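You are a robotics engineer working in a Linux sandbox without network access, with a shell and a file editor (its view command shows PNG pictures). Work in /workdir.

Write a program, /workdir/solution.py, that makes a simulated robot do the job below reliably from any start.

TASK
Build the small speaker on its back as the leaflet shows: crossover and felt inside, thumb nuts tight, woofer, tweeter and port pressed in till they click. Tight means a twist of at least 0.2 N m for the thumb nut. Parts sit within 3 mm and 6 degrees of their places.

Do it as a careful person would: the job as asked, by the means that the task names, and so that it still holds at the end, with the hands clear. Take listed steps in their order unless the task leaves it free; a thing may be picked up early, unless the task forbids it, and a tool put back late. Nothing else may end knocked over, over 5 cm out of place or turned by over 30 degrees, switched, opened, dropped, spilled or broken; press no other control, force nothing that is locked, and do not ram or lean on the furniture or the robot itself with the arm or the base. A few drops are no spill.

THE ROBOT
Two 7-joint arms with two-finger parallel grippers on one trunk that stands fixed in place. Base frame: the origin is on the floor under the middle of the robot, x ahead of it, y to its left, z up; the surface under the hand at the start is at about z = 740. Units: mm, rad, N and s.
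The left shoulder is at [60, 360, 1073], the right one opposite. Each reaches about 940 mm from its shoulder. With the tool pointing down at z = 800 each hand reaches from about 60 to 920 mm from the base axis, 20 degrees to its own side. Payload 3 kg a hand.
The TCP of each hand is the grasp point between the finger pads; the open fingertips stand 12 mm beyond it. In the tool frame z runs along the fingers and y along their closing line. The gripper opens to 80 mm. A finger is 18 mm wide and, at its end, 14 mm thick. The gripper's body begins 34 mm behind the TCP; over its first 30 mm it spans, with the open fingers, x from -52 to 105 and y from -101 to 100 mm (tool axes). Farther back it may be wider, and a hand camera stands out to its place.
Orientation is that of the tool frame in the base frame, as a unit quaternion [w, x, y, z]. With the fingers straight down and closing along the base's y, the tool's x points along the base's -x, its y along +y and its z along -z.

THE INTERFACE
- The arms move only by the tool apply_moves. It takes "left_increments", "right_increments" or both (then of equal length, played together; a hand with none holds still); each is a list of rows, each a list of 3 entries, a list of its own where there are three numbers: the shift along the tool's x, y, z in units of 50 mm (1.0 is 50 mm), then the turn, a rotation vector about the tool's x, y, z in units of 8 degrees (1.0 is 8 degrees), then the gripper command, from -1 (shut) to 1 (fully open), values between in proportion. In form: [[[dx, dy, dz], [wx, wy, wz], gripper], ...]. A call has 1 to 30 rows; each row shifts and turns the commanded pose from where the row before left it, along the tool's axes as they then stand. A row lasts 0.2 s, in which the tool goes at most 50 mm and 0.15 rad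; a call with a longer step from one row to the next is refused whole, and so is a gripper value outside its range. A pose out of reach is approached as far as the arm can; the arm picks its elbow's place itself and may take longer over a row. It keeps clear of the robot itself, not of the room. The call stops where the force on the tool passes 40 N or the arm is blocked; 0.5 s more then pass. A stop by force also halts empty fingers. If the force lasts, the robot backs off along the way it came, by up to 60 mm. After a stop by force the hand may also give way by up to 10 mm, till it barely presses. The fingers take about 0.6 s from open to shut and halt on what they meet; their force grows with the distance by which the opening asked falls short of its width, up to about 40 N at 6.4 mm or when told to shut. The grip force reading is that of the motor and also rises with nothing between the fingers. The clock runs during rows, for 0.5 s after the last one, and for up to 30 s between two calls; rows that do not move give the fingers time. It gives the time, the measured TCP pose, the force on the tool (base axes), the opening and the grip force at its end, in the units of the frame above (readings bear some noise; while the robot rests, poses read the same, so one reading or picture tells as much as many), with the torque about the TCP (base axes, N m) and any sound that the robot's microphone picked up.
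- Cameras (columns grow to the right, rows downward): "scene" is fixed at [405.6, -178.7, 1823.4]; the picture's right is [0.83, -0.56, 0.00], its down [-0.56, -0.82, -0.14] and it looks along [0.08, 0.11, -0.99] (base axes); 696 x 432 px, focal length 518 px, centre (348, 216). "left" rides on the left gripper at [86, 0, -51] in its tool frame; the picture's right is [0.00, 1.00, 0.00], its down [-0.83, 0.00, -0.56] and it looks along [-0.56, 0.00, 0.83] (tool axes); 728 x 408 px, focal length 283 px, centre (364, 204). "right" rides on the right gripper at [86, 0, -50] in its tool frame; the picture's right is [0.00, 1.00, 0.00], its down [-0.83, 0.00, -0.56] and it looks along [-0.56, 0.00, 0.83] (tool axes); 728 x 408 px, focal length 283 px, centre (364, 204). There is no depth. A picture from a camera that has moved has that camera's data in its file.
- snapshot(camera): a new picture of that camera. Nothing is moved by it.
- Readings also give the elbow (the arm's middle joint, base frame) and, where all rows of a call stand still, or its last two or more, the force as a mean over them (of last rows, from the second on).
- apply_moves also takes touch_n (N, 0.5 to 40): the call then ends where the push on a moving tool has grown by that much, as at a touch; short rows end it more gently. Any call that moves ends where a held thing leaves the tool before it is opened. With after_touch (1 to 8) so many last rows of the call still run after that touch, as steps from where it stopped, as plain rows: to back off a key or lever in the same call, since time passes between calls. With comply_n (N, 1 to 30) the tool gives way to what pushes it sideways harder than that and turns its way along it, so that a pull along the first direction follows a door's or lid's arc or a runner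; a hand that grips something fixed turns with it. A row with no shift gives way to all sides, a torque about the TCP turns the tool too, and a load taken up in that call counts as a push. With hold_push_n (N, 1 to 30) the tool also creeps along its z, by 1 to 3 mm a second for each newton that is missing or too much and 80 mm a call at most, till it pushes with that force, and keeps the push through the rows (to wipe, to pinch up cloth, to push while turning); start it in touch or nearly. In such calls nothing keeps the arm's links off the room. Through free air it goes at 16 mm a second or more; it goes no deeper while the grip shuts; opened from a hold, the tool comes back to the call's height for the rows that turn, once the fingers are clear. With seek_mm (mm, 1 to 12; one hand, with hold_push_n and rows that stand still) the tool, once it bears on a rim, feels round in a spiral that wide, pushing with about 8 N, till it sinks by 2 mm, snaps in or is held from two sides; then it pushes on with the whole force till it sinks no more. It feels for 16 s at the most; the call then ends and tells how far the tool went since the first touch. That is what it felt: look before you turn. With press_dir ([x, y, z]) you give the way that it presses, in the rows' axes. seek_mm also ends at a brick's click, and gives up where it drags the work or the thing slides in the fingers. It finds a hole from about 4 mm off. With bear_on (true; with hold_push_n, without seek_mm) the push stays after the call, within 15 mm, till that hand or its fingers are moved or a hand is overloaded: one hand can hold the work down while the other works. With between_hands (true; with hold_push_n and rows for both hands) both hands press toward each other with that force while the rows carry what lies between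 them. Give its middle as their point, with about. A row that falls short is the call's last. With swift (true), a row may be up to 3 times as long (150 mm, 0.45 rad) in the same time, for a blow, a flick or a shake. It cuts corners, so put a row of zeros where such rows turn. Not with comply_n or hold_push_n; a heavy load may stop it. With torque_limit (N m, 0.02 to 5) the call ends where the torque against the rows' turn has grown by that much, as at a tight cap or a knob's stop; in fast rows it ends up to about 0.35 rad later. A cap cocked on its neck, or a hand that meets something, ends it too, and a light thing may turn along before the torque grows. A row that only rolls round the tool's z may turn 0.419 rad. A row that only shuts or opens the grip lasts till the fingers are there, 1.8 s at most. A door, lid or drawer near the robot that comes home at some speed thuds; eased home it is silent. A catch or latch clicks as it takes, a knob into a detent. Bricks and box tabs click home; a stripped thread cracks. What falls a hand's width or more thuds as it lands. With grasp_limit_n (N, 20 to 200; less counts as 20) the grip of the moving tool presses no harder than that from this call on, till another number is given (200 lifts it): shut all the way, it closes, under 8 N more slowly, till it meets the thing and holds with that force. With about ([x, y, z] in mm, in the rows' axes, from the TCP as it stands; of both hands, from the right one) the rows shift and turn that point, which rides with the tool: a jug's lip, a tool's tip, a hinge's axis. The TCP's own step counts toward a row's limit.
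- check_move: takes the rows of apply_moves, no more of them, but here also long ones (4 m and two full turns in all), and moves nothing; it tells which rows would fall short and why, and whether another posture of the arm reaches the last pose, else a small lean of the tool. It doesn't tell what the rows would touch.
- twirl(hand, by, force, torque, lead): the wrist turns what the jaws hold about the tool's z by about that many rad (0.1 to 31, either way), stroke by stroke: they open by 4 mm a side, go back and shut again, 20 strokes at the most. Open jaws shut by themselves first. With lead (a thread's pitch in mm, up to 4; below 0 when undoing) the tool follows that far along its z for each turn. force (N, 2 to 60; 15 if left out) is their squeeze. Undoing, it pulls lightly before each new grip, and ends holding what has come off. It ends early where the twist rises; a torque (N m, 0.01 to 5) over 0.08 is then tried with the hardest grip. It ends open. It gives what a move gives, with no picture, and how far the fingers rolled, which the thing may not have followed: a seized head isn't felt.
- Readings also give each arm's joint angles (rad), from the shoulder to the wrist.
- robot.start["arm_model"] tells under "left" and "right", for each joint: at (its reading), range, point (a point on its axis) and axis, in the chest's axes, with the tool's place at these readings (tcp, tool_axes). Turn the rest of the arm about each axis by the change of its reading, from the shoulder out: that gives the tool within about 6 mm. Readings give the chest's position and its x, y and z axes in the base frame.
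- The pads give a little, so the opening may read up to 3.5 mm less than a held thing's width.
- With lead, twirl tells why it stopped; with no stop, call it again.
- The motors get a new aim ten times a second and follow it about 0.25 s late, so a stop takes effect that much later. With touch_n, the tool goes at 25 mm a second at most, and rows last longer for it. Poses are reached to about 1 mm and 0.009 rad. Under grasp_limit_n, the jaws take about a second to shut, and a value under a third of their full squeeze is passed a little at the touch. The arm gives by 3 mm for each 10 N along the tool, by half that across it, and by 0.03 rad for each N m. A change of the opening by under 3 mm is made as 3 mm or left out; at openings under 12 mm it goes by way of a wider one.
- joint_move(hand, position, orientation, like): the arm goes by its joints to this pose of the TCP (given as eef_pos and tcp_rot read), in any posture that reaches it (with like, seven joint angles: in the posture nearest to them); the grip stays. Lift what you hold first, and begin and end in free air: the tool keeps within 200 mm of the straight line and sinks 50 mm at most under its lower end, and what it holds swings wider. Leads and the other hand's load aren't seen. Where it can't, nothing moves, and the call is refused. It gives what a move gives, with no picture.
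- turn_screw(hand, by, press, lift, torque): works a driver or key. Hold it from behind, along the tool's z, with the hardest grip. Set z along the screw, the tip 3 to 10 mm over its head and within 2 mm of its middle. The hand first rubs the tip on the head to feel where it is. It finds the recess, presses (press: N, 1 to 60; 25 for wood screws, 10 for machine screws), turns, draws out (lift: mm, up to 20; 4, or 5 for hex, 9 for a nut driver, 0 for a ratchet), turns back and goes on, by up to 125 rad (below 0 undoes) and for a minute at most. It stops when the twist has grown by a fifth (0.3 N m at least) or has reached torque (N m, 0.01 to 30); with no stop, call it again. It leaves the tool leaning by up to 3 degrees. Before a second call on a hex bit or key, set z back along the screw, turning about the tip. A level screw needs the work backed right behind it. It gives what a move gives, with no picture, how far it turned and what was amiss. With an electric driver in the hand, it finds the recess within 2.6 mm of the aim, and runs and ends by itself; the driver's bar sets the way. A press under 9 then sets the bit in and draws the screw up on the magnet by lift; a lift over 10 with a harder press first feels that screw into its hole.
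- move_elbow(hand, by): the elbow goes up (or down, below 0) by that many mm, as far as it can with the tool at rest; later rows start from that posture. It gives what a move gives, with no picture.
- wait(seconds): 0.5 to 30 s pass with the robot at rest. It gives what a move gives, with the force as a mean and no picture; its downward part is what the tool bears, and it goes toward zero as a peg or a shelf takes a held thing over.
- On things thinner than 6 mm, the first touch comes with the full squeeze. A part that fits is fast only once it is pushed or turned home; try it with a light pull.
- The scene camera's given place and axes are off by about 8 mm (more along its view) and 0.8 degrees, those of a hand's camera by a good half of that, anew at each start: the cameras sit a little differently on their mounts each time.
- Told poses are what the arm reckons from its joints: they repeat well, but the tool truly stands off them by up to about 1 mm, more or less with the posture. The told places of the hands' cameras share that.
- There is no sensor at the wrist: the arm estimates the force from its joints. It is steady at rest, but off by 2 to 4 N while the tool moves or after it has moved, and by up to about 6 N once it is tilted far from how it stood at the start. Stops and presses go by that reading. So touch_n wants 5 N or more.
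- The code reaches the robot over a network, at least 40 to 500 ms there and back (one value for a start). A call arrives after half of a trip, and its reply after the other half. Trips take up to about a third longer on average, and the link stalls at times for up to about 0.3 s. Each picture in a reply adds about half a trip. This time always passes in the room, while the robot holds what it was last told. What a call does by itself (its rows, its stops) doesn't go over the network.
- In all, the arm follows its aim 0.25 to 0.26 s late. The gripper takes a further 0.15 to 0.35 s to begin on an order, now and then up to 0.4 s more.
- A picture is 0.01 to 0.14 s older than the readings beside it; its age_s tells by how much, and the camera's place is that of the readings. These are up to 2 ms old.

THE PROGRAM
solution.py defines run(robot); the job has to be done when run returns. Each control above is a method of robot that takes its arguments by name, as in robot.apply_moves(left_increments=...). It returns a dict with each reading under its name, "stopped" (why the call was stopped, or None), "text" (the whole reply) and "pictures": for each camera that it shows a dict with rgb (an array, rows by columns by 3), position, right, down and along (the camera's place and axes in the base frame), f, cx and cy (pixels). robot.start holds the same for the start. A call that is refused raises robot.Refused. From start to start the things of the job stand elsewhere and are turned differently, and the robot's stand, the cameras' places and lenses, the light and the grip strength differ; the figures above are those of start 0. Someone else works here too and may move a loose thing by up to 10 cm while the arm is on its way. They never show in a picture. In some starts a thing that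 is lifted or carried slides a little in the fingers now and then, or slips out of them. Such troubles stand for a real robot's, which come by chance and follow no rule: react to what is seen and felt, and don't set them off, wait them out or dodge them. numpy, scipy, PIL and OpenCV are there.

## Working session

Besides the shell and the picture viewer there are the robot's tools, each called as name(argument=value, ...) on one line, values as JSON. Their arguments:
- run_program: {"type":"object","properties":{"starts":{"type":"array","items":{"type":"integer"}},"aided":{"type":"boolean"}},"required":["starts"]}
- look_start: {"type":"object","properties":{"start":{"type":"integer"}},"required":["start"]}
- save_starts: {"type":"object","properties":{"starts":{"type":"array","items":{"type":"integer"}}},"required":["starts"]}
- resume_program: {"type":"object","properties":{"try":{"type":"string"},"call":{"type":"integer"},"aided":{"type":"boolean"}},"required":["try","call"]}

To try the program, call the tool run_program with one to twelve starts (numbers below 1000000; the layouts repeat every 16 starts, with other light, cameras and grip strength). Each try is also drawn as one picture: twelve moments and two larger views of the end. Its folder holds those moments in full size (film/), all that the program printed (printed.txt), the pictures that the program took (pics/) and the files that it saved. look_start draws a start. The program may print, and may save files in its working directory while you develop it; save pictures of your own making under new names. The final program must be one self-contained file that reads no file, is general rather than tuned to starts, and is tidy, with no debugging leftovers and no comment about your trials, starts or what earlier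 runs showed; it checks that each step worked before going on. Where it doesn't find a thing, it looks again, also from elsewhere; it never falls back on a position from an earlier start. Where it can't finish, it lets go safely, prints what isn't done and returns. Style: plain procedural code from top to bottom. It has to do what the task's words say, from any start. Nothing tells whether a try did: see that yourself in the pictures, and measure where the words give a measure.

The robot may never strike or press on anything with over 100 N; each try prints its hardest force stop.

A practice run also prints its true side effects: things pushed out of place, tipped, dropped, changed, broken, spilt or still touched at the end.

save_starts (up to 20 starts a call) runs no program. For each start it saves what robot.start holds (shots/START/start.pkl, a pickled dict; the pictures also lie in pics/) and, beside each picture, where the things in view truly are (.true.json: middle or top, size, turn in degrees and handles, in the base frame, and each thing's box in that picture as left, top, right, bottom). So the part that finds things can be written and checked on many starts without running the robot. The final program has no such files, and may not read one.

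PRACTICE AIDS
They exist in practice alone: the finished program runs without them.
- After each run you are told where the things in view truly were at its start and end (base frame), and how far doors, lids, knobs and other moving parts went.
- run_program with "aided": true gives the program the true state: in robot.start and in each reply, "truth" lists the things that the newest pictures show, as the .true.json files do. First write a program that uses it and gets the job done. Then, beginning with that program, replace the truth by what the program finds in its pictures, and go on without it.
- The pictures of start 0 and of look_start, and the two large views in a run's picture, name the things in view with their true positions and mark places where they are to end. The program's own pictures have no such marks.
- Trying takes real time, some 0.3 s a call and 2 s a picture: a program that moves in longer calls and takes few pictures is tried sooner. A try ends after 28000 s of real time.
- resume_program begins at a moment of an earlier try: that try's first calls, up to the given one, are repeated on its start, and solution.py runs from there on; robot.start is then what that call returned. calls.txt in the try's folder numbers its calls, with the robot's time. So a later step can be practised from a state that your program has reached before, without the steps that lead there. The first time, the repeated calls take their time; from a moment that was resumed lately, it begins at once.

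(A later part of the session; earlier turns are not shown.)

```bash
cd /workdir && for s in 362 364 365; do echo == $s; grep -E "STEP thumb|tighten|screw " runs/057_start$s/log.txt | cut -c1-170 | awk '{print}' | sed 's/nut \[[^]]*\]//' ; done | head -210
```

```text
== 362
 231.3 STEP thumb nut 1
 280.5 screw [ 697.6 -158.7  842.5  100.     0.     0. ] 100 -80  foot 833.0 | baffle [617.0, -108.0] yaw -92.0 | rel 110.0
 363.5   tighten 2120.0 T -0.01 swivel 0.5 w 22.6  foot 827.0 | baffle [617.0, -108.0] yaw -93.0 | rel 165.0
 364.7   tighten 2125.0 T 0.00 swivel 0.0 w 22.6  foot 827.0 | baffle [617.0, -108.0] yaw -93.0 | rel 160.0
 365.9   tighten 2130.0 T 0.11 swivel 0.0 w 22.6  foot 827.0 | baffle [617.0, -108.0] yaw -93.0 | rel 155.0
 367.8   tighten 2135.0 T -0.02 swivel 0.5 w 22.6  foot 827.0 | baffle [617.0, -108.0] yaw -93.0 | rel 150.0
 369.0   tighten 2140.0 T 0.00 swivel 0.0 w 22.6  foot 827.0 | baffle [617.0, -108.0] yaw -93.0 | rel 145.0
 370.1   tighten 2145.0 T -0.01 swivel 0.0 w 22.6  foot 827.0 | baffle [617.0, -108.0] yaw -93.0 | rel 140.0
 371.3   tighten 2150.0 T 0.06 swivel 0.5 w 22.6  foot 827.0 | baffle [617.0, -108.0] yaw -93.0 | rel 135.0
 372.5   tighten 2155.0 T -0.07 swivel 0.0 w 22.6  foot 827.0 | baffle [617.0, -108.0] yaw -93.0 | rel 130.0
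 373.6   tighten 2160.0 T -0.08 swivel 0.5 w 22.6  foot 827.0 | baffle [617.0, -108.0] yaw -93.0 | rel 125.0
 382.1   tighten 2165.0 T 0.12 swivel -0.5 w 22.6  foot 827.0 | baffle [617.0, -108.0] yaw -93.0 | rel 121.0
 383.3   tighten 2170.0 T 0.10 swivel 0.5 w 22.6  foot 827.0 | baffle [617.0, -108.0] yaw -93.0 | rel 115.0
 384.4   tighten 2175.0 T 0.06 swivel 0.0 w 22.6  foot 827.0 | baffle [617.0, -108.0] yaw -93.0 | rel 110.0
 385.5   tighten 2180.0 T 0.09 swivel 0.0 w 22.6  foot 827.0 | baffle [617.0, -108.0] yaw -93.0 | rel 105.0
 386.7   tighten 2185.0 T 0.17 swivel 0.0 w 22.6  foot 827.0 | baffle [617.0, -108.0] yaw -93.0 | rel 101.0
 387.9   tighten 2190.0 T 0.16 swivel 0.0 w 22.6  foot 827.0 | baffle [617.0, -108.0] yaw -93.0 | rel 96.0
 389.0   tighten 2195.0 T 0.18 swivel 0.0 w 22.6  foot 827.0 | baffle [617.0, -108.0] yaw -93.0 | rel 91.0
 390.2   tighten 2200.0 T 0.17 swivel 0.0 w 22.6  foot 827.0 | baffle [617.0, -108.0] yaw -93.0 | rel 87.0
 391.3   tighten 2205.0 T 0.35 swivel -0.5 w 22.6  foot 827.0 | baffle [617.0, -108.0] yaw -93.0 | rel 83.0
 392.6   tighten 2210.0 T 0.35 swivel 0.5 w 22.6  foot 827.0 | baffle [617.0, -107.0] yaw -94.0 | rel 79.0
 393.8   tighten 2215.0 T 0.45 swivel 1.5 w 22.6  foot 827.0 | baffle [618.0, -105.0] yaw -96.0 | rel 77.0
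 394.9   tighten 2220.0 T 0.44 swivel 4.0 w 22.6  foot 827.0 | baffle [622.0, -100.0] yaw -99.0 | rel 76.0
 397.7 STEP thumb nut 2
 446.6 screw [546.5 -40.4 842.5 100.    0.    0. ] 100 -35.0  foot 833.0 | baffle [621.0, -99.0] yaw -99.0 | rel -108.0
 543.8   tighten 2120.0 T -0.06 swivel 0.0 w 22.6  foot 827.0 | baffle [622.0, -100.0] yaw -98.0 | rel -55.0
 544.9   tighten 2125.0 T 0.03 swivel 0.0 w 22.6  foot 827.0 | baffle [622.0, -100.0] yaw -98.0 | rel -60.0
 546.1   tighten 2130.0 T 0.10 swivel 0.0 w 22.6  foot 827.0 | baffle [622.0, -100.0] yaw -98.0 | rel -65.0
 547.2   tighten 2135.0 T 0.01 swivel 0.0 w 22.6  foot 827.0 | baffle [622.0, -100.0] yaw -98.0 | rel -70.0
 548.4   tighten 2140.0 T 0.12 swivel 0.0 w 22.6  foot 827.0 | baffle [622.0, -100.0] yaw -98.0 | rel -75.0
 549.6   tighten 2145.0 T 0.02 swivel 0.0 w 22.6  foot 827.0 | baffle [622.0, -100.0] yaw -98.0 | rel -80.0
 550.7   tighten 2150.0 T 0.04 swivel 0.0 w 22.6  foot 827.0 | baffle [622.0, -100.0] yaw -98.0 | rel -85.0
 551.8   tighten 2155.0 T 0.01 swivel 0.0 w 22.6  foot 827.0 | baffle [622.0, -100.0] yaw -98.0 | rel -90.0
 553.0   tighten 2160.0 T 0.01 swivel 0.0 w 22.6  foot 827.0 | baffle [622.0, -100.0] yaw -98.0 | rel -95.0
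 560.0   tighten 2165.0 T 0.04 swivel 0.5 w 22.6  foot 827.0 | baffle [622.0, -100.0] yaw -98.0 | rel -100.0
 561.1   tighten 2170.0 T 0.01 swivel 0.5 w 22.6  foot 827.0 | baffle [622.0, -100.0] yaw -98.0 | rel -105.0
 562.3   tighten 2175.0 T 0.14 swivel 0.5 w 22.6  foot 827.0 | baffle [622.0, -100.0] yaw -98.0 | rel -110.0
 563.4   tighten 2180.0 T 0.20 swivel 0.5 w 22.6  foot 827.0 | baffle [622.0, -100.0] yaw -98.0 | rel -115.0
 564.5   tighten 2185.0 T 0.21 swivel 0.5 w 22.6  foot 827.0 | baffle [622.0, -100.0] yaw -98.0 | rel -120.0
 565.6   tighten 2190.0 T 0.18 swivel 0.5 w 22.6  foot 827.0 | baffle [622.0, -100.0] yaw -98.0 | rel -124.0
 566.8   tighten 2195.0 T 0.32 swivel 0.5 w 22.6  foot 827.0 | baffle [622.0, -100.0] yaw -98.0 | rel -129.0
 567.9   tighten 2200.0 T 0.34 swivel 1.0 w 22.6  foot 827.0 | baffle [622.0, -100.0] yaw -98.0 | rel -133.0
 569.0   tighten 2205.0 T 0.18 swivel 0.0 w 22.6  foot 827.0 | baffle [622.0, -100.0] yaw -98.0 | rel -137.0
 570.2   tighten 2210.0 T 0.28 swivel 0.5 w 22.6  foot 827.0 | baffle [622.0, -100.0] yaw -99.0 | rel -141.0
 571.3   tighten 2215.0 T 0.22 swivel 1.5 w 22.6  foot 827.0 | baffle [620.0, -103.0] yaw -101.0 | rel -142.0
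 572.5   tighten 2220.0 T 0.50 swivel 1.5 w 23.0  foot 827.0 | baffle [619.0, -104.0] yaw -102.0 | rel -143.0
 573.6   tighten 2225.0 T 0.34 swivel 0.0 w 23.8  foot 827.0 | baffle [619.0, -104.0] yaw -102.0 | rel -144.0
 576.4 STEP thumb nut 3
 642.0 screw [709.9 -87.  842.5 100.    0.    0. ] 100 -80  foot 833.0 | baffle [617.0, -106.0] yaw -108.0 | rel -84.0
 727.3   tighten 2120.0 T -0.11 swivel 0.0 w 22.6  foot 827.0 | baffle [616.0, -104.0] yaw -110.0 | rel -42.0
 728.4   tighten 2125.0 T -0.12 swivel 0.0 w 22.6  foot 828.0 | baffle [616.0, -104.0] yaw -110.0 | rel -48.0
 729.6   tighten 2130.0 T 0.00 swivel 0.5 w 22.6  foot 827.0 | baffle [617.0, -104.0] yaw -110.0 | rel -52.0
 730.7   tighten 2135.0 T 0.00 swivel 0.0 w 22.6  foot 828.0 | baffle [616.0, -104.0] yaw -110.0 | rel -57.0
 731.9   tighten 2140.0 T -0.07 swivel 0.0 w 22.6  foot 828.0 | baffle [616.0, -104.0] yaw -110.0 | rel -63.0
 733.0   tighten 2145.0 T -0.10 swivel 0.0 w 22.6  foot 828.0 | baffle [616.0, -104.0] yaw -110.0 | rel -67.0
 734.1   tighten 2150.0 T 0.01 swivel -0.5 w 22.6  foot 827.0 | baffle [616.0, -104.0] yaw -110.0 | rel -72.0
 735.3   tighten 2155.0 T -0.13 swivel 0.5 w 22.6  foot 828.0 | baffle [616.0, -105.0] yaw -110.0 | rel -78.0
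 736.5   tighten 2160.0 T -0.04 swivel 0.0 w 22.6  foot 828.0 | baffle [616.0, -104.0] yaw -110.0 | rel -82.0
 744.8   tighten 2165.0 T -0.05 swivel 0.0 w 22.6  foot 827.0 | baffle [616.0, -104.0] yaw -110.0 | rel -87.0
 746.0   tighten 2170.0 T -0.09 swivel 0.0 w 22.6  foot 827.0 | baffle [616.0, -104.0] yaw -110.0 | rel -92.0
 747.2   tighten 2175.0 T 0.03 swivel 0.5 w 22.6  foot 827.0 | baffle [616.0, -104.0] yaw -110.0 | rel -97.0
 748.3   tighten 2180.0 T 0.24 swivel 0.0 w 22.6  foot 827.0 | baffle [616.0, -104.0] yaw -110.0 | rel -101.0
 749.4   tighten 2185.0 T 0.12 swivel 0.5 w 22.6  foot 827.0 | baffle [616.0, -104.0] yaw -110.0 | rel -106.0
 750.6   tighten 2190.0 T 0.52 swivel 0.5 w 22.6  foot 827.0 | baffle [616.0, -103.0] yaw -110.0 | rel -110.0
 751.9   tighten 2195.0 T 0.34 swivel 0.5 w 22.6  foot 827.0 | baffle [616.0, -103.0] yaw -111.0 | rel -114.0
 753.0   tighten 2200.0 T 0.34 swivel 4.5 w 22.6  foot 827.0 | baffle [614.0, -96.0] yaw -115.0 | rel -114.0
 754.2   tighten 2205.0 T 0.26 swivel 3.0 w 22.6  foot 827.0 | baffle [614.0, -91.0] yaw -118.0 | rel -116.0
 757.3 STEP thumb nut 4
 820.3 screw [508.  -94.2 842.5 100.    0.    0. ] 100 -35.0  foot 833.0 | baffle [604.0, -93.0] yaw -119.0 | rel 151.0
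 919.9   tighten 2120.0 T -0.08 swivel 0.0 w 22.6  foot 827.0 | baffle [603.0, -94.0] yaw -119.0 | rel -168.0
 921.0   tighten 2125.0 T -0.10 swivel 0.0 w 22.6  foot 827.0 | baffle [603.0, -94.0] yaw -119.0 | rel -174.0
 922.2   tighten 2130.0 T -0.08 swivel 0.0 w 22.6  foot 827.0 | baffle [603.0, -94.0] yaw -119.0 | rel -178.0
 923.4   tighten 2135.0 T -0.31 swivel 0.0 w 22.6  foot 827.0 | baffle [603.0, -94.0] yaw -119.0 | rel 177.0
 924.5   tighten 2140.0 T -0.15 swivel 0.0 w 22.6  foot 827.0 | baffle [603.0, -94.0] yaw -119.0 | rel 171.0
 925.6   tighten 2145.0 T -0.09 swivel 0.0 w 22.6  foot 828.0 | baffle [603.0, -94.0] yaw -119.0 | rel 166.0
 926.7   tighten 2150.0 T -0.03 swivel 0.0 w 22.6  foot 827.0 | baffle [603.0, -94.0] yaw -119.0 | rel 161.0
 928.0   tighten 2155.0 T 0.03 swivel 0.0 w 22.6  foot 827.0 | baffle [603.0, -94.0] yaw -119.0 | rel 157.0
 929.1   tighten 2160.0 T -0.01 swivel 0.0 w 22.6  foot 827.0 | baffle [603.0, -94.0] yaw -119.0 | rel 151.0
 936.2   tighten 2165.0 T 0.04 swivel 0.0 w 22.2  foot 827.0 | baffle [603.0, -94.0] yaw -119.0 | rel 147.0
 937.5   tighten 2170.0 T -0.16 swivel 0.0 w 22.2  foot 827.0 | baffle [603.0, -94.0] yaw -119.0 | rel 142.0
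 938.6   tighten 2175.0 T -0.02 swivel 0.0 w 22.2  foot 827.0 | baffle [603.0, -94.0] yaw -119.0 | rel 137.0
 939.7   tighten 2180.0 T 0.11 swivel 0.0 w 22.2  foot 827.0 | baffle [603.0, -94.0] yaw -119.0 | rel 132.0
 940.9   tighten 2185.0 T 0.07 swivel 0.0 w 22.2  foot 827.0 | baffle [603.0, -94.0] yaw -119.0 | rel 127.0
 942.0   tighten 2190.0 T 0.37 swivel 0.0 w 22.6  foot 827.0 | baffle [603.0, -94.0] yaw -119.0 | rel 123.0
 943.1   tighten 2195.0 T 0.37 swivel 0.0 w 22.6  foot 827.0 | baffle [603.0, -94.0] yaw -119.0 | rel 119.0
 944.3   tighten 2200.0 T 0.32 swivel 0.0 w 22.6  foot 827.0 | baffle [603.0, -94.0] yaw -119.0 | rel 115.0
 945.4   tighten 2205.0 T 0.39 swivel 0.5 w 22.6  foot 827.0 | baffle [603.0, -95.0] yaw -120.0 | rel 112.0
 946.5   tighten 2210.0 T 0.31 swivel 0.5 w 23.0  foot 827.0 | baffle [603.0, -96.0] yaw -120.0 | rel 111.0
== 364
 213.7 STEP thumb nut 1
 259.6 screw [ 744.1 -173.5  842.5  100.     0.     0. ] 100 -80  foot 833.0 | baffle [661.0, -126.0] yaw -90.0 | rel -36.0
 349.8   tighten 2120.0 T -0.06 swivel 0.0 w 24.0  foot 827.0 | baffle [661.0, -126.0] yaw -90.0 | rel 4.0
 350.9   tighten 2125.0 T -0.03 swivel 0.0 w 24.0  foot 827.0 | baffle [661.0, -126.0] yaw -90.0 | rel -2.0
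 352.0   tighten 2130.0 T -0.03 swivel 0.0 w 24.0  foot 827.0 | baffle [661.0, -126.0] yaw -90.0 | rel -6.0
 353.2   tighten 2135.0 T -0.06 swivel 0.5 w 24.0  foot 827.0 | baffle [661.0, -126.0] yaw -90.0 | rel -12.0
 354.3   tighten 2140.0 T 0.00 swivel 0.5 w 24.0  foot 827.0 | baffle [661.0, -126.0] yaw -90.0 | rel -16.0
 355.5   tighten 2145.0 T 0.01 swivel 0.0 w 24.0  foot 827.0 | baffle [661.0, -126.0] yaw -90.0 | rel -22.0
 356.6   tighten 2150.0 T 0.08 swivel 0.5 w 24.0  foot 827.0 | baffle [661.0, -126.0] yaw -90.0 | rel -26.0
 357.8   tighten 2155.0 T 0.13 swivel 0.5 w 24.0  foot 827.0 | baffle [661.0, -126.0] yaw -90.0 | rel -32.0
 359.0   tighten 2160.0 T 0.21 swivel 0.5 w 24.0  foot 827.0 | baffle [661.0, -126.0] yaw -90.0 | rel -36.0
 366.9   tighten 2165.0 T 0.16 swivel 0.0 w 24.0  foot 827.0 | baffle [661.0, -126.0] yaw -90.0 | rel -41.0
 368.1   tighten 2170.0 T 0.26 swivel 0.0 w 24.0  foot 827.0 | baffle [661.0, -126.0] yaw -90.0 | rel -46.0
 369.5   tighten 2175.0 T 0.30 swivel 0.0 w 24.0  foot 827.0 | baffle [661.0, -126.0] yaw -90.0 | rel -51.0
 370.6   tighten 2180.0 T 0.32 swivel 0.0 w 24.0  foot 827.0 | baffle [661.0, -126.0] yaw -91.0 | rel -55.0
 371.8   tighten 2185.0 T 0.31 swivel 0.0 w 24.0  foot 827.0 | baffle [661.0, -126.0] yaw -91.0 | rel -55.0
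 372.9   tighten 2190.0 T 0.25 swivel 0.0 w 23.8  foot 827.0 | baffle [661.0, -126.0] yaw -91.0 | rel -55.0
 374.1   tighten 2195.0 T 0.13 swivel -0.5 w 23.4  foot 827.0 | baffle [661.0, -127.0] yaw -91.0 | rel -56.0
 375.2   tighten 2200.0 T -0.01 swivel 0.5 w 22.8  foot 827.0 | baffle [661.0, -127.0] yaw -91.0 | rel -56.0
 376.4   tighten 2205.0 T 0.33 swivel 0.0 w 22.6  foot 827.0 | baffle [660.0, -127.0] yaw -91.0 | rel -56.0
 377.5   tighten 2210.0 T 0.28 swivel 0.0 w 22.4  foot 827.0 | baffle [660.0, -127.0] yaw -91.0 | rel -60.0
 378.7   tighten 2215.0 T 0.47 swivel 0.0 w 22.6  foot 827.0 | baffle [660.0, -127.0] yaw -91.0 | rel -64.0
 379.9   tighten 2220.0 T 0.50 swivel 1.0 w 22.6  foot 827.0 | baffle [661.0, -125.0] yaw -92.0 | rel -68.0
 381.0   tighten 2225.0 T 0.39 swivel 2.5 w 22.8  foot 827.0 | baffle [663.0, -122.0] yaw -94.0 | rel -69.0
 382.1   tighten 2230.0 T 0.17 swivel 2.0 w 23.0  foot 827.0 | baffle [664.0, -119.0] yaw -96.0 | rel -70.0
 385.4 STEP thumb nut 2
 428.5 screw [587.2 -63.2 842.5 100.    0.    0. ] 100 -35.0  foot 833.0 | baffle [664.0, -119.0] yaw -96.0 | rel -7.0
 527.6   tighten 2120.0 T -0.04 swivel 0.0 w 22.4  foot 827.0 | baffle [664.0, -119.0] yaw -96.0 | rel 33.0
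 528.8   tighten 2125.0 T -0.03 swivel 0.0 w 22.4  foot 827.0 | baffle [664.0, -119.0] yaw -96.0 | rel 28.0
 529.9   tighten 2130.0 T -0.02 swivel 0.0 w 22.4  foot 827.0 | baffle [664.0, -119.0] yaw -96.0 | rel 23.0
 531.0   tighten 2135.0 T -0.07 swivel 0.0 w 22.4  foot 827.0 | baffle [664.0, -119.0] yaw -96.0 | rel 18.0
 532.2   tighten 2140.0 T -0.02 swivel 0.0 w 22.4  foot 827.0 | baffle [664.0, -119.0] yaw -96.0 | rel 13.0
 533.4   tighten 2145.0 T 0.09 swivel 0.0 w 22.4  foot 827.0 | baffle [664.0, -119.0] yaw -96.0 | rel 8.0
 534.5   tighten 2150.0 T 0.14 swivel 0.0 w 22.4  foot 827.0 | baffle [664.0, -119.0] yaw -96.0 | rel 3.0
 535.7   tighten 2155.0 T 0.07 swivel 0.0 w 22.4  foot 827.0 | baffle [664.0, -119.0] yaw -96.0 | rel -2.0
 536.9   tighten 2160.0 T 0.20 swivel 0.0 w 22.4  foot 827.0 | baffle [664.0, -119.0] yaw -96.0 | rel -7.0
 544.0   tighten 2165.0 T 0.15 swivel 0.5 w 22.4  foot 827.0 | baffle [664.0, -119.0] yaw -96.0 | rel -11.0
 545.2   tighten 2170.0 T 0.21 swivel 0.5 w 22.4  foot 827.0 | baffle [664.0, -119.0] yaw -96.0 | rel -17.0
 546.3   tighten 2175.0 T 0.20 swivel 0.5 w 22.4  foot 827.0 | baffle [664.0, -119.0] yaw -96.0 | rel -21.0
 547.4   tighten 2180.0 T 0.20 swivel 0.0 w 22.4  foot 827.0 | baffle [664.0, -119.0] yaw -96.0 | rel -26.0
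 548.5   tighten 2185.0 T 0.46 swivel 0.0 w 22.4  foot 827.0 | baffle [664.0, -119.0] yaw -96.0 | rel -30.0
 549.7   tighten 2190.0 T 0.55 swivel 0.0 w 22.4  foot 827.0 | baffle [664.0, -119.0] yaw -96.0 | rel -35.0
 550.8   tighten 2195.0 T 0.60 swivel 0.0 w 22.4  foot 827.0 | baffle [664.0, -119.0] yaw -97.0 | rel -38.0
 552.0   tighten 2200.0 T 0.67 swivel 1.5 w 22.4  foot 827.0 | baffle [663.0, -121.0] yaw -98.0 | rel -41.0
 553.1   tighten 2205.0 T 0.51 swivel 3.0 w 22.6  foot 827.0 | baffle [660.0, -125.0] yaw -101.0 | rel -43.0
 555.9 STEP thumb nut 3
 601.0 screw [750.8 -95.  842.5 100.    0.    0. ] 100 -80  foot 833.0 | baffle [660.0, -125.0] yaw -101.0 | rel -92.0
 684.3   tighten 2120.0 T -0.03 swivel 0.0 w 22.4  foot 827.0 | baffle [658.0, -123.0] yaw -103.0 | rel -49.0
 685.4   tighten 2125.0 T -0.08 swivel 0.0 w 22.4  foot 827.0 | baffle [658.0, -123.0] yaw -103.0 | rel -55.0
 686.6   tighten 2130.0 T 0.01 swivel 0.0 w 22.4  foot 827.0 | baffle [658.0, -123.0] yaw -103.0 | rel -60.0
 687.7   tighten 2135.0 T 0.10 swivel 0.0 w 22.4  foot 827.0 | baffle [658.0, -123.0] yaw -103.0 | rel -65.0
 688.8   tighten 2140.0 T 0.05 swivel 0.0 w 22.4  foot 827.0 | baffle [658.0, -123.0] yaw -103.0 | rel -69.0
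 690.0   tighten 2145.0 T 0.10 swivel 0.0 w 22.4  foot 827.0 | baffle [658.0, -123.0] yaw -103.0 | rel -74.0
 691.1   tighten 2150.0 T 0.06 swivel 0.5 w 22.4  foot 827.0 | baffle [658.0, -123.0] yaw -102.0 | rel -81.0
 693.1   tighten 2155.0 T -0.02 swivel 0.0 w 22.4  foot 827.0 | baffle [658.0, -123.0] yaw -102.0 | rel -85.0
 694.2   tighten 2160.0 T -0.05 swivel 0.0 w 22.4  foot 827.0 | baffle [658.0, -123.0] yaw -102.0 | rel -91.0
 702.0   tighten 2165.0 T 0.00 swivel 0.0 w 22.4  foot 827.0 | baffle [659.0, -123.0] yaw -102.0 | rel -95.0
 703.2   tighten 2170.0 T 0.04 swivel 0.0 w 22.4  foot 827.0 | baffle [659.0, -123.0] yaw -102.0 | rel -100.0
 704.3   tighten 2175.0 T 0.03 swivel 0.0 w 22.4  foot 827.0 | baffle [659.0, -123.0] yaw -102.0 | rel -106.0
 705.4   tighten 2180.0 T -0.02 swivel 0.0 w 22.4  foot 827.0 | baffle [659.0, -123.0] yaw -102.0 | rel -111.0
 706.5   tighten 2185.0 T 0.00 swivel 0.0 w 22.4  foot 827.0 | baffle [659.0, -123.0] yaw -102.0 | rel -116.0
 707.6   tighten 2190.0 T -0.01 swivel 0.0 w 22.4  foot 827.0 | baffle [659.0, -123.0] yaw -102.0 | rel -121.0
 708.7   tighten 2195.0 T -0.02 swivel 0.5 w 22.4  foot 827.0 | baffle [659.0, -123.0] yaw -102.0 | rel -126.0
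 709.9   tighten 2200.0 T 0.04 swivel 0.0 w 22.4  foot 827.0 | baffle [659.0, -123.0] yaw -102.0 | rel -130.0
 711.0   tighten 2205.0 T 0.06 swivel 0.0 w 22.4  foot 827.0 | baffle [659.0, -123.0] yaw -102.0 | rel -136.0
 712.2   tighten 2210.0 T 0.11 swivel 0.5 w 22.4  foot 827.0 | baffle [659.0, -122.0] yaw -103.0 | rel -139.0
 713.3   tighten 2215.0 T 0.19 swivel 0.0 w 22.4  foot 827.0 | baffle [659.0, -122.0] yaw -103.0 | rel -144.0
 714.5   tighten 2220.0 T 0.24 swivel 0.0 w 22.4  foot 827.0 | baffle [659.0, -122.0] yaw -103.0 | rel -149.0
 715.6   tighten 2225.0 T 0.40 swivel 0.0 w 22.4  foot 827.0 | baffle [659.0, -123.0] yaw -103.0 | rel -153.0
 716.7   tighten 2230.0 T 0.59 swivel 0.0 w 22.4  foot 827.0 | baffle [659.0, -123.0] yaw -103.0 | rel -157.0
 717.9   tighten 2235.0 T 0.50 swivel 2.0 w 22.4  foot 827.0 | baffle [658.0, -119.0] yaw -106.0 | rel -159.0
 719.0   tighten 2240.0 T 0.31 swivel 4.5 w 22.4  foot 827.0 | baffle [656.0, -112.0] yaw -110.0 | rel -160.0
 721.8 STEP thumb nut 4
 765.1 screw [ 562.5 -128.8  842.5  100.     0.     0. ] 100 -80  foot 833.0 | baffle [656.0, -112.0] yaw -110.0 | rel 42.0
 850.1   tighten 2120.0 T 0.00 swivel 0.0 w 22.4  foot 827.0 | baffle [659.0, -115.0] yaw -110.0 | rel 93.0
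 851.3   tighten 2125.0 T -0.05 swivel 0.0 w 22.4  foot 827.0 | baffle [659.0, -115.0] yaw -110.0 | rel 88.0
 852.5   tighten 2130.0 T -0.05 swivel 0.0 w 22.4  foot 828.0 | baffle [658.0, -115.0] yaw -110.0 | rel 83.0
 853.7   tighten 2135.0 T 0.01 swivel -0.5 w 22.4  foot 827.0 | baffle [658.0, -115.0] yaw -110.0 | rel 78.0
 854.9   tighten 2140.0 T 0.00 swivel 0.0 w 22.4  foot 827.0 | baffle [658.0, -115.0] yaw -110.0 | rel 73.0
 856.1   tighten 2145.0 T -0.09 swivel 0.5 w 22.4  foot 828.0 | baffle [658.0, -115.0] yaw -109.0 | rel 67.0
 857.3   tighten 2150.0 T -0.01 swivel 0.0 w 22.4  foot 827.0 | baffle [657.0, -115.0] yaw -110.0 | rel 63.0
 858.5   tighten 2155.0 T 0.00 swivel 0.5 w 22.4  foot 827.0 | baffle [657.0, -116.0] yaw -109.0 | rel 57.0
 859.6   tighten 2160.0 T 0.03 swivel -0.5 w 22.4  foot 827.0 | baffle [656.0, -116.0] yaw -110.0 | rel 53.0
 867.4   tighten 2165.0 T -0.01 swivel 0.0 w 22.4  foot 827.0 | baffle [656.0, -116.0] yaw -110.0 | rel 48.0
 868.5   tighten 2170.0 T -0.02 swivel 0.0 w 22.4  foot 827.0 | baffle [656.0, -116.0] yaw -110.0 | rel 43.0
 869.7   tighten 2175.0 T 0.11 swivel 0.0 w 22.4  foot 827.0 | baffle [656.0, -116.0] yaw -110.0 | rel 38.0
 871.0   tighten 2180.0 T 0.14 swivel 0.0 w 22.4  foot 827.0 | baffle [656.0, -116.0] yaw -110.0 | rel 33.0
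 872.1   tighten 2185.0 T 0.08 swivel 0.0 w 22.4  foot 827.0 | baffle [655.0, -116.0] yaw -110.0 | rel 28.0
 873.3   tighten 2190.0 T 0.18 swivel 0.0 w 22.4  foot 827.0 | baffle [655.0, -116.0] yaw -110.0 | rel 23.0
 874.5   tighten 2195.0 T 0.29 swivel 0.0 w 22.4  foot 827.0 | baffle [655.0, -116.0] yaw -110.0 | rel 18.0
 875.6   tighten 2200.0 T 0.31 swivel 0.0 w 22.4  foot 827.0 | baffle [655.0, -116.0] yaw -110.0 | rel 14.0
 876.8   tighten 2205.0 T 0.38 swivel 0.0 w 22.4  foot 827.0 | baffle [654.0, -117.0] yaw -111.0 | rel 11.0
 878.0   tighten 2210.0 T 0.42 swivel 0.0 w 22.4  foot 827.0 | baffle [654.0, -117.0] yaw -111.0 | rel 7.0
 879.2   tighten 2215.0 T 0.47 swivel 0.5 w 22.6  foot 827.0 | baffle [654.0, -118.0] yaw -112.0 | rel 3.0
 880.3   tighten 2220.0 T 0.34 swivel 4.0 w 22.6  foot 827.0 | baffle [654.0, -125.0] yaw -116.0 | rel 2.0
 881.5   tighten 2225.0 T 0.23 swivel 3.5 w 22.6  foot 827.0 | baffle [654.0, -131.0] yaw -120.0 | rel 2.0
== 365
 269.8 STEP thumb nut 1
 342.9 STEP thumb nut 1
 407.8 screw [ 700.4 -169.5  842.5  100.     0.     0. ] 100 -80  foot 833.0 | baffle [624.0, -112.0] yaw -97.0 | rel -141.0
 494.4   tighten 2120.0 T 0.02 swivel 0.0 w 22.4  foot 827.0 | baffle [625.0, -109.0] yaw -99.0 | rel -99.0
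 495.6   tighten 2125.0 T 0.00 swivel 0.0 w 22.4  foot 827.0 | baffle [625.0, -109.0] yaw -99.0 | rel -103.0
 496.8   tighten 2130.0 T 0.04 swivel 0.0 w 22.4  foot 827.0 | baffle [625.0, -109.0] yaw -99.0 | rel -108.0
 498.1   tighten 2135.0 T 0.07 swivel 0.0 w 22.4  foot 827.0 | baffle [625.0, -109.0] yaw -99.0 | rel -113.0
 499.3   tighten 2140.0 T 0.02 swivel 0.0 w 22.4  foot 827.0 | baffle [625.0, -109.0] yaw -99.0 | rel -118.0
 500.5   tighten 2145.0 T 0.05 swivel 0.5 w 22.4  foot 827.0 | baffle [625.0, -109.0] yaw -99.0 | rel -123.0
 501.7   tighten 2150.0 T 0.08 swivel 0.5 w 22.4  foot 827.0 | baffle [625.0, -109.0] yaw -99.0 | rel -128.0
 502.9   tighten 2155.0 T -0.01 swivel 0.5 w 22.4  foot 827.0 | baffle [625.0, -109.0] yaw -99.0 | rel -134.0
 504.1   tighten 2160.0 T 0.14 swivel 0.0 w 22.4  foot 827.0 | baffle [625.0, -109.0] yaw -99.0 | rel -138.0
 511.4   tighten 2165.0 T 0.08 swivel 0.0 w 22.4  foot 827.0 | baffle [625.0, -109.0] yaw -99.0 | rel -143.0
 512.6   tighten 2170.0 T 0.21 swivel 0.0 w 22.4  foot 827.0 | baffle [625.0, -109.0] yaw -99.0 | rel -148.0
 513.9   tighten 2175.0 T 0.21 swivel 0.0 w 22.4  foot 827.0 | baffle [625.0, -109.0] yaw -99.0 | rel -153.0
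 515.2   tighten 2180.0 T 0.32 swivel 0.0 w 22.4  foot 827.0 | baffle [625.0, -109.0] yaw -99.0 | rel -158.0
 516.5   tighten 2185.0 T 0.26 swivel 0.0 w 22.4  foot 827.0 | baffle [625.0, -109.0] yaw -99.0 | rel -163.0
 517.7   tighten 2190.0 T 0.15 swivel 0.5 w 22.4  foot 827.0 | baffle [625.0, -109.0] yaw -99.0 | rel -167.0
 518.9   tighten 2195.0 T 0.55 swivel 0.0 w 22.4  foot 827.0 | baffle [625.0, -109.0] yaw -100.0 | rel -170.0
 520.2   tighten 2200.0 T 0.29 swivel 2.0 w 22.4  foot 827.0 | baffle [627.0, -106.0] yaw -102.0 | rel -173.0
 521.5   tighten 2205.0 T 0.24 swivel 2.0 w 22.7  foot 827.0 | baffle [629.0, -104.0] yaw -104.0 | rel -175.0
 522.7   tighten 2210.0 T 0.43 swivel 3.5 w 22.7  foot 827.0 | baffle [633.0, -100.0] yaw -107.0 | rel -177.0
 526.0 STEP thumb nut 2
```

```bash
cd /workdir && echo == 362; awk '$1>=574 && $1<=643' runs/057_start362/log.txt | cut -c1-200; echo == 370;  awk '/STEP port/{p=1} p' runs/057_start370/log.txt | grep -vE "stock|pic |wall" | awk '/STEP woofer/{exit} {print}' | cut -c1-210
```

```text
== 362
 576.4 STEP thumb nut 3
 580.9 hover right [593.3 -99.5 960.  -12.    0.    0. ] 1 err [ 0.   0.2 -0.3  0.1  0.1 -0. ] elbow [202.9, -284.0, 1357.1]
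 580.9    pic 86 right [593.3 -99.5 960.  -12.    0.    0. ]
 580.9 find baffle [ 616.9 -103.3  818.   258.2] from guess [-0.8  1.4  0.   0.2] score 0.74 match 0.84 err [-2.1  0.7  0.5  0.2] tilt 0
 585.8 hover right [758.    2.  754.5   5.    0.    0. ] 1 err [ 0.1  0.   0.7  0.2 -0.1 -0. ] elbow [336.1, -215.9, 1171.9]
 591.2    pic 87 right [757.9   2.3 785.4   5.    0.    0. ]
 591.2 find nut [759.4   0.5 740.    0. ] from guess [ 1.4 -1.5  0.   0. ] score 0.93 match 0.97 err [-1.6 -0.5  0.   0. ] tilt 0
 597.0 picked nut right [759.4   0.5 754.5   5.   -0.   -0. ] err [-0.4 -0.3 -0.7  0.2 -0.1 -0. ] width 23.8 [-0.3, 0.8, 2.0]
 597.0    pic 88 right [758.9   0.2 753.7   5.   -0.   -0. ]
 597.0 in hand nut [759.4   0.4 739.8   0.    0.    0. ] moved [ 1. -0.  0.  0.  0.  0.] match 1.00 sunk 0.33 err [-1.6  0.4 -0.2  0. ] tilt 0
 605.1 hover right [707.9 -75.2 846.7 100.   -0.   -0. ] 2 err [-0.3 -0.1  0.3 -0.   0.1  0.1] elbow [303.9, -266.9, 1268.9]
 607.1    pic 89 right [707.7 -75.5 865.5 100.   -0.   -0. ]
 607.1 in hand nut [707.  -75.5 851.9  95.    0.    0. ] moved [-0.1 -0.1  0.   0.   0.   0. ] match 0.89 sunk 0.35 err [-1.  -1.5 -0.1 -0. ] tilt 0
 607.1 find baffle [ 617.7 -105.   818.   258.2] from guess [ 0.7 -1.6  0.  -0. ] score 0.42 match 0.66 err [-1.3 -1.   0.5  0.2] tilt 0
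 612.8 set in 846.7 5.7999999999999545 [0.7, 2.4, 2.8]
 630.4    MOVED crossover board [ 664. -113.  770.] -> [ 661. -120.  770.] yaw 78.0 72.0 tilt 0 hands [ 430.1  380.2 1050.1] [710.4 -86.4 844.9]
 630.4    MOVED thumb nut [548. -40. 834.] -> [552. -35. 834.] yaw 114.0 109.0 tilt 0 hands [ 430.1  380.2 1050.1] [710.4 -86.4 844.9]
 630.4    SLID thumb nut [  1.7  -0.3  -1.9 -13.4   0. ] tilt 0.0 at [710.4 -86.4 844.9 100.6   0.2  -0.1]
 630.4    MOVED thumb nut [ 690. -167.  834.] -> [ 682. -175.  834.] yaw -26.0 -32.0 tilt 0 hands [ 430.1  380.2 1050.1] [710.4 -86.4 844.9]
 630.4   seek [710.4 -86.4 844.9 100.6   0.2  -0.1] -1.8000000000000682 None
 636.0 hover right [708.5 -75.9 890.  100.    0.    0. ] 1 err [ 0.5  0.2  0.1  0.2 -0.1 -0.2] elbow [307.0, -269.9, 1267.0]
 637.5    pic 90 right [708.9 -75.8 885.4 100.    0.    0. ]
 637.5 find baffle [ 616.2 -107.   818.   252.6] from guess [-1.5 -2.   0.  -5.6] score 0.47 match 0.78 err [-0.8 -1.   0.5  0.6] tilt 0
 637.5 find nut [709.9 -87.  833.  252.6] from guess [ 0.5 -0.   0.   0. ] score 0.87 match 0.96 err [-1.1 -1.   0.   0. ] tilt 0
 642.0 screw [709.9 -87.  842.5 100.    0.    0. ] 100 -80 nut [1.1 0.8] foot 833.0 | baffle [617.0, -106.0] yaw -108.0 | rel -84.0
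== 370
 973.2 STEP port
 977.1 hover right [613.8 -94.  960.   -5.1   0.    0. ] 1 err [-0.9  0.   0.4 -0.1 -0.1  0. ] elbow [216.9, -277.9, 1348.0]
 977.1 find baffle [640.1 -95.3 818.  264. ] from guess [ 1.4  0.9  0.  -0.9] score 0.73 match 0.82 err [-0.9  1.7  0.5 -0. ] tilt 0
 981.6 hover right [598. 100. 782.  40.   0.   0.] 1 err [ 0.1  0.4  0.7  0.2 -0.   0.1] elbow [269.0, -200.9, 1267.9]
 985.9 find port [626.5 126.  740.    0. ] from guess [28.5 26.   0.   0. ] score 0.05 match 0.23 err [-27.5 -39.    0.   -0. ] tilt 0
 985.9 TROUBLE port the port is not where it was
1020.2 hover right [615.2 -92.7 960.   -6.    0.    0. ] 1 err [-1.5  0.4 -0.5  0.   0.2 -0.4] elbow [220.9, -284.2, 1346.9]
1020.2 find baffle [640.2 -95.4 818.  264. ] from guess [ 0.1 -0.   0.   0. ] score 0.64 match 0.81 err [-0.8  1.6  0.5  0. ] tilt 0
1024.7 hover right [615.3 181.9 905.  -23.4   0.    0. ] 1 err [-0.6  0.5 -0.3 -0.3 -0.  -0. ] elbow [280.0, -149.9, 1193.0]
1028.3 hover right [616.2 148.1 905.   26.6   0.    0. ] 1 err [-0.9  0.9  0.1  0.5 -0.   0.1] elbow [287.2, -180.1, 1224.1]
1032.6 hover right [642.7 127.1 905.   76.6   0.    0. ] 1 err [ 0.1  0.5 -0.2 -0.   0.1  0.1] elbow [296.1, -186.1, 1215.9]
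1032.6   heights port [652. 166. 740.   0.   0.   0.] 0.92 guess [652. 166. 740.   0.   0.   0.]
1032.6   raw port [653.3 166.7 738.7   0.   -0.4   0.2]
1032.6 EXAMINE port [653.  166.5 740.    0.    0.    0. ] [-1.   1.5  0.  -0. ] tilt 0
1032.6 STEP port
1045.4 hover right [615.3 -92.8 960.   -6.    0.    0. ] 1 err [-0.5  0.6 -0.3  0.   0.1 -0. ] elbow [217.1, -274.9, 1345.9]
1045.4 find baffle [640.1 -95.1 818.  264. ] from guess [-0.1  0.2  0.   0. ] score 0.71 match 0.82 err [-0.9  1.9  0.5  0. ] tilt 0
1050.3 hover right [653.  166.5 782.   40.    0.    0. ] 1 err [-0.2 -0.2 -0.8  0.2 -0.3 -0.1] elbow [300.9, -155.0, 1155.1]
1054.6 find port [653.2 164.9 740.    0. ] from guess [ 0.2 -1.6  0.   0. ] score 0.88 match 0.63 err [-0.8 -0.1  0.  -0. ] tilt 0
1059.7 picked port right [653.2 164.9 782.   40.   -0.   -0. ] err [-0.1  0.6 -0.5  0.2 -0.2 -0.1] width 29.9 [-0.9, -0.1, 1.5]
1059.7 in hand port [653.2 165.8 739.1   0.    0.    0. ] moved [1.1 0.5 0.  0.  0.  0. ] match 0.54 sunk 0.26 err [-0.8 -0.2 -0.9 -0. ] tilt 1
1065.5 hover right [651.1 -95.9 840.7  -6.   -0.   -0. ] 2 err [-0.1  0.1  0.2  0.  -0.  -0.2] elbow [259.0, -257.1, 1309.9]
1066.6 in hand port [651.2 -95.7 851.4 -46.    0.    0. ] moved [-0.2  0.3  0.   0.   0.   0. ] match 0.56 sunk 0.26 err [-0.8  0.3 -0.6 -0. ] tilt 0
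1066.6 find baffle [640.1 -95.4 818.  264.4] from guess [ 0.  -0.2  0.   0.3] score 0.43 match 0.69 err [-0.9  1.6  0.5  0.4] tilt 0
1073.3   rim 27.399999999999977 next 180.0
1075.7    SLID port tube [ 1.7  0.5 -0.6 -0.3  5. ] tilt 6.0 at [648.6 -96.5 867.9  -5.5   0.    0.3]
1077.9   rim 26.899999999999977 next 59.99999999999999
1080.3    SLID port tube [ 0.4 -0.7 -0.5 -0.5  3. ] tilt 9.0 at [652.1 -94.6 868.4  -6.   -0.   -0.2]
1082.5   rim 27.899999999999977 next 300.0
1085.0    SLID port tube [ 1.   0.1 -0.   0.5  4. ] tilt 13.0 at [652.1 -97.8 866.4  -5.5  -0.   -0.2]
1087.2   rim 25.59999999999991 next 119.99999999999999
1089.5    SLID port tube [ 1.   0.2 -0.4 -1.   4. ] tilt 17.0 at [649.  -94.3 868.   -5.5   0.1   0.2]
1091.7   rim 27.09999999999991 next 239.99999999999997
1094.2    SLID port tube [ 1.4 -0.2 -0.1  0.   3. ] tilt 20.0 at [649.4 -98.2 866.9  -5.5   0.1   0.2]
1096.4   rim 26.199999999999932 next 0.0
1098.9    SLID port tube [ 1.8  0.5 -1.3 -1.5  6. ] tilt 26.0 at [653.2 -95.8 865.6  -6.   -0.   -0.2]
1101.1 set in 840.7 25.0 [-0.2, -1.2, -0.2]
1101.1 TROUBLE port the part did not go into its hole
1106.5 hover right [624.2  94.5 781.7  40.   -0.   -0. ] 1 err [-0.1 -0.5  0.3  0.2 -0.1  0.1] elbow [280.0, -200.1, 1254.0]
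1113.0 put down port [624.2  94.5 781.7  40.   -0.   -0. ] z 781.7 [0.4, -0.5, 0.7]
1150.7 hover right [615.2 -92.9 960.   -5.6   0.    0. ] 1 err [-1.1 -0.3  0.1  0.2 -0.1 -0.3] elbow [221.9, -284.8, 1347.1]
1150.7 find baffle [640.  -95.5 818.  264. ] from guess [-0.1 -0.1  0.  -0.4] score 0.66 match 0.81 err [-1.   1.5  0.5 -0. ] tilt 0
1155.4 hover right [582.7 105.5 905.  -10.8   0.    0. ] 1 err [-0.4 -0.8  0.3  0.  -0.4 -0.1] elbow [257.1, -198.1, 1277.1]
1159.2 hover right [591.   72.7 905.   39.2   0.    0. ] 1 err [-0.5 -0.   0.1 -0.  -0.   0.1] elbow [268.9, -226.9, 1286.2]
1163.5 hover right [621.4  58.  905.   89.2   0.    0. ] 1 err [-0.1  0.6 -0.2  0.  -0.  -0.2] elbow [275.0, -220.0, 1275.1]
1163.5   heights port [622.  94. 740.   0.   0.   0.] 0.57 guess [622.  98. 740.   0.   0.   0.]
1163.5   raw port [613.1  88.  747.8   0.  -61.3 -48.8]
1163.5 EXAMINE port [613.1  88.  747.8   0.  -61.3 -48.8] [-1.1  0.9 -1.6 -0. ] tilt 79
1163.5 relocate port [613.1  88.  747.8   0.  -61.3 -48.8]  5.9 left [ 639.9  108.8  759.3 -137.8  -24.3  -14.1] 12.4
1182.8 hover left [ 639.9  108.8  759.3 -137.8  -24.3  -14.1] 1 err [ 0.3 -0.   0.8 -0.2 -0.1  0.1] elbow [297.0, 299.0, 1289.8]
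1193.5 picked port left [ 639.9  108.8  759.3 -137.8  -24.3  -14.1] err [ 0.3  0.3 -1.5 -0.1 -0.1  0.1] width 29.6 [0.6, -1.6, -0.1]
1201.3    SLID port tube [  0.6   0.4   0.2  19.6 -68. ] tilt 11.0 at [625.5  98.5 958.9 -75.4 -10.5  39. ]
1201.3 hover left [625.   97.7 777.4 -75.3 -10.2  39. ] 1 err [ 0.5  0.8 -1.6 -0.1 -0.3  0. ] elbow [266.1, 196.0, 1265.9]
1211.4 put down port [625.   97.7 777.4 -75.3 -10.2  39. ] z 777.5 [0.3, -1.8, 1.5]
1224.8 hover right [585.8 102.7 905.  -11.2   0.    0. ] 1 err [-0.2  0.8  1.  -0.1 -0.3 -0.3] elbow [260.0, -199.0, 1274.9]
1229.0 hover right [593.8  69.9 905.   38.8   0.    0. ] 1 err [ 0.1  0.6 -0.2 -0.2  0.1  0. ] elbow [261.1, -216.9, 1286.8]
1233.3 hover right [624.2  55.  905.   88.8   0.    0. ] 1 err [-0.1  0.5 -0.2 -0.1 -0.1 -0.1] elbow [275.3, -220.0, 1274.7]
1233.3   heights port [625.  93. 740.   0.   0.   0.] 0.87 guess [625.   95.  740.   62.4   0.    0. ]
1233.3   raw port [626.3  93.5 738.1   0.   -0.6   0.3]
1233.3 EXAMINE port [626.   93.3 740.    0.    0.    0. ] [-1.   1.3  0.  -0. ] tilt 0
1233.3 STEP port
1246.4 hover right [615.2 -92.8 960.   -6.    0.    0. ] 1 err [-1.   0.   0.1 -0.2  0.2 -0.1] elbow [214.0, -270.1, 1347.2]
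1246.4 find baffle [640.  -95.5 818.  264. ] from guess [ 0.  -0.1  0.   0. ] score 0.63 match 0.80 err [-1.   1.5  0.5  0. ] tilt 0
1251.0 hover right [626.   93.3 782.   40.    0.    0. ] 1 err [-0.3  0.   0.4 -0.   0.2 -0.2] elbow [271.9, -189.0, 1253.0]
1255.3 find port [626.  92. 740.   0.] from guess [-0.  -1.3  0.   0. ] score 0.87 match 0.61 err [-1.  0.  0. -0.] tilt 0
1260.1 picked port right [626.  92. 782.  40.  -0.  -0.] err [-0.2 -0.   0.1  0.1  0.1  0. ] width 29.6 [0.0, -1.1, 1.2]
1260.1 in hand port [625.8  92.6 739.7   0.    0.    0. ] moved [1.2 0.6 0.  0.  0.  0. ] match 0.61 sunk 0.25 err [-1.2 -0.4 -0.3 -0. ] tilt 1
1265.8 hover right [650.9 -96.3 840.8  -6.   -0.   -0. ] 2 err [ 0.2 -0.4  0.4  0.1 -0.  -0.1] elbow [254.0, -247.0, 1309.9]
1267.0 in hand port [651.  -95.3 851.4 -46.    0.    0. ] moved [-0.5  0.4  0.   0.   0.   0. ] match 0.61 sunk 0.30 err [-2.   0.7 -0.6 -0. ] tilt 0
1267.0 find baffle [640.  -95.7 818.  263.9] from guess [ 0.  -0.2  0.  -0.1] score 0.44 match 0.71 err [-1.   1.3  0.5 -0.1] tilt 0
1272.4 set in 840.8 4.0 [0.3, -0.3, -0.8]
1274.7    EXTRA right ['heard: snap']
1274.7 press 22 [651.8 -97.6 841.2  -5.7   0.3  -0. ] [-6.9, -6.2, 20.7] ['heard: snap']
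```

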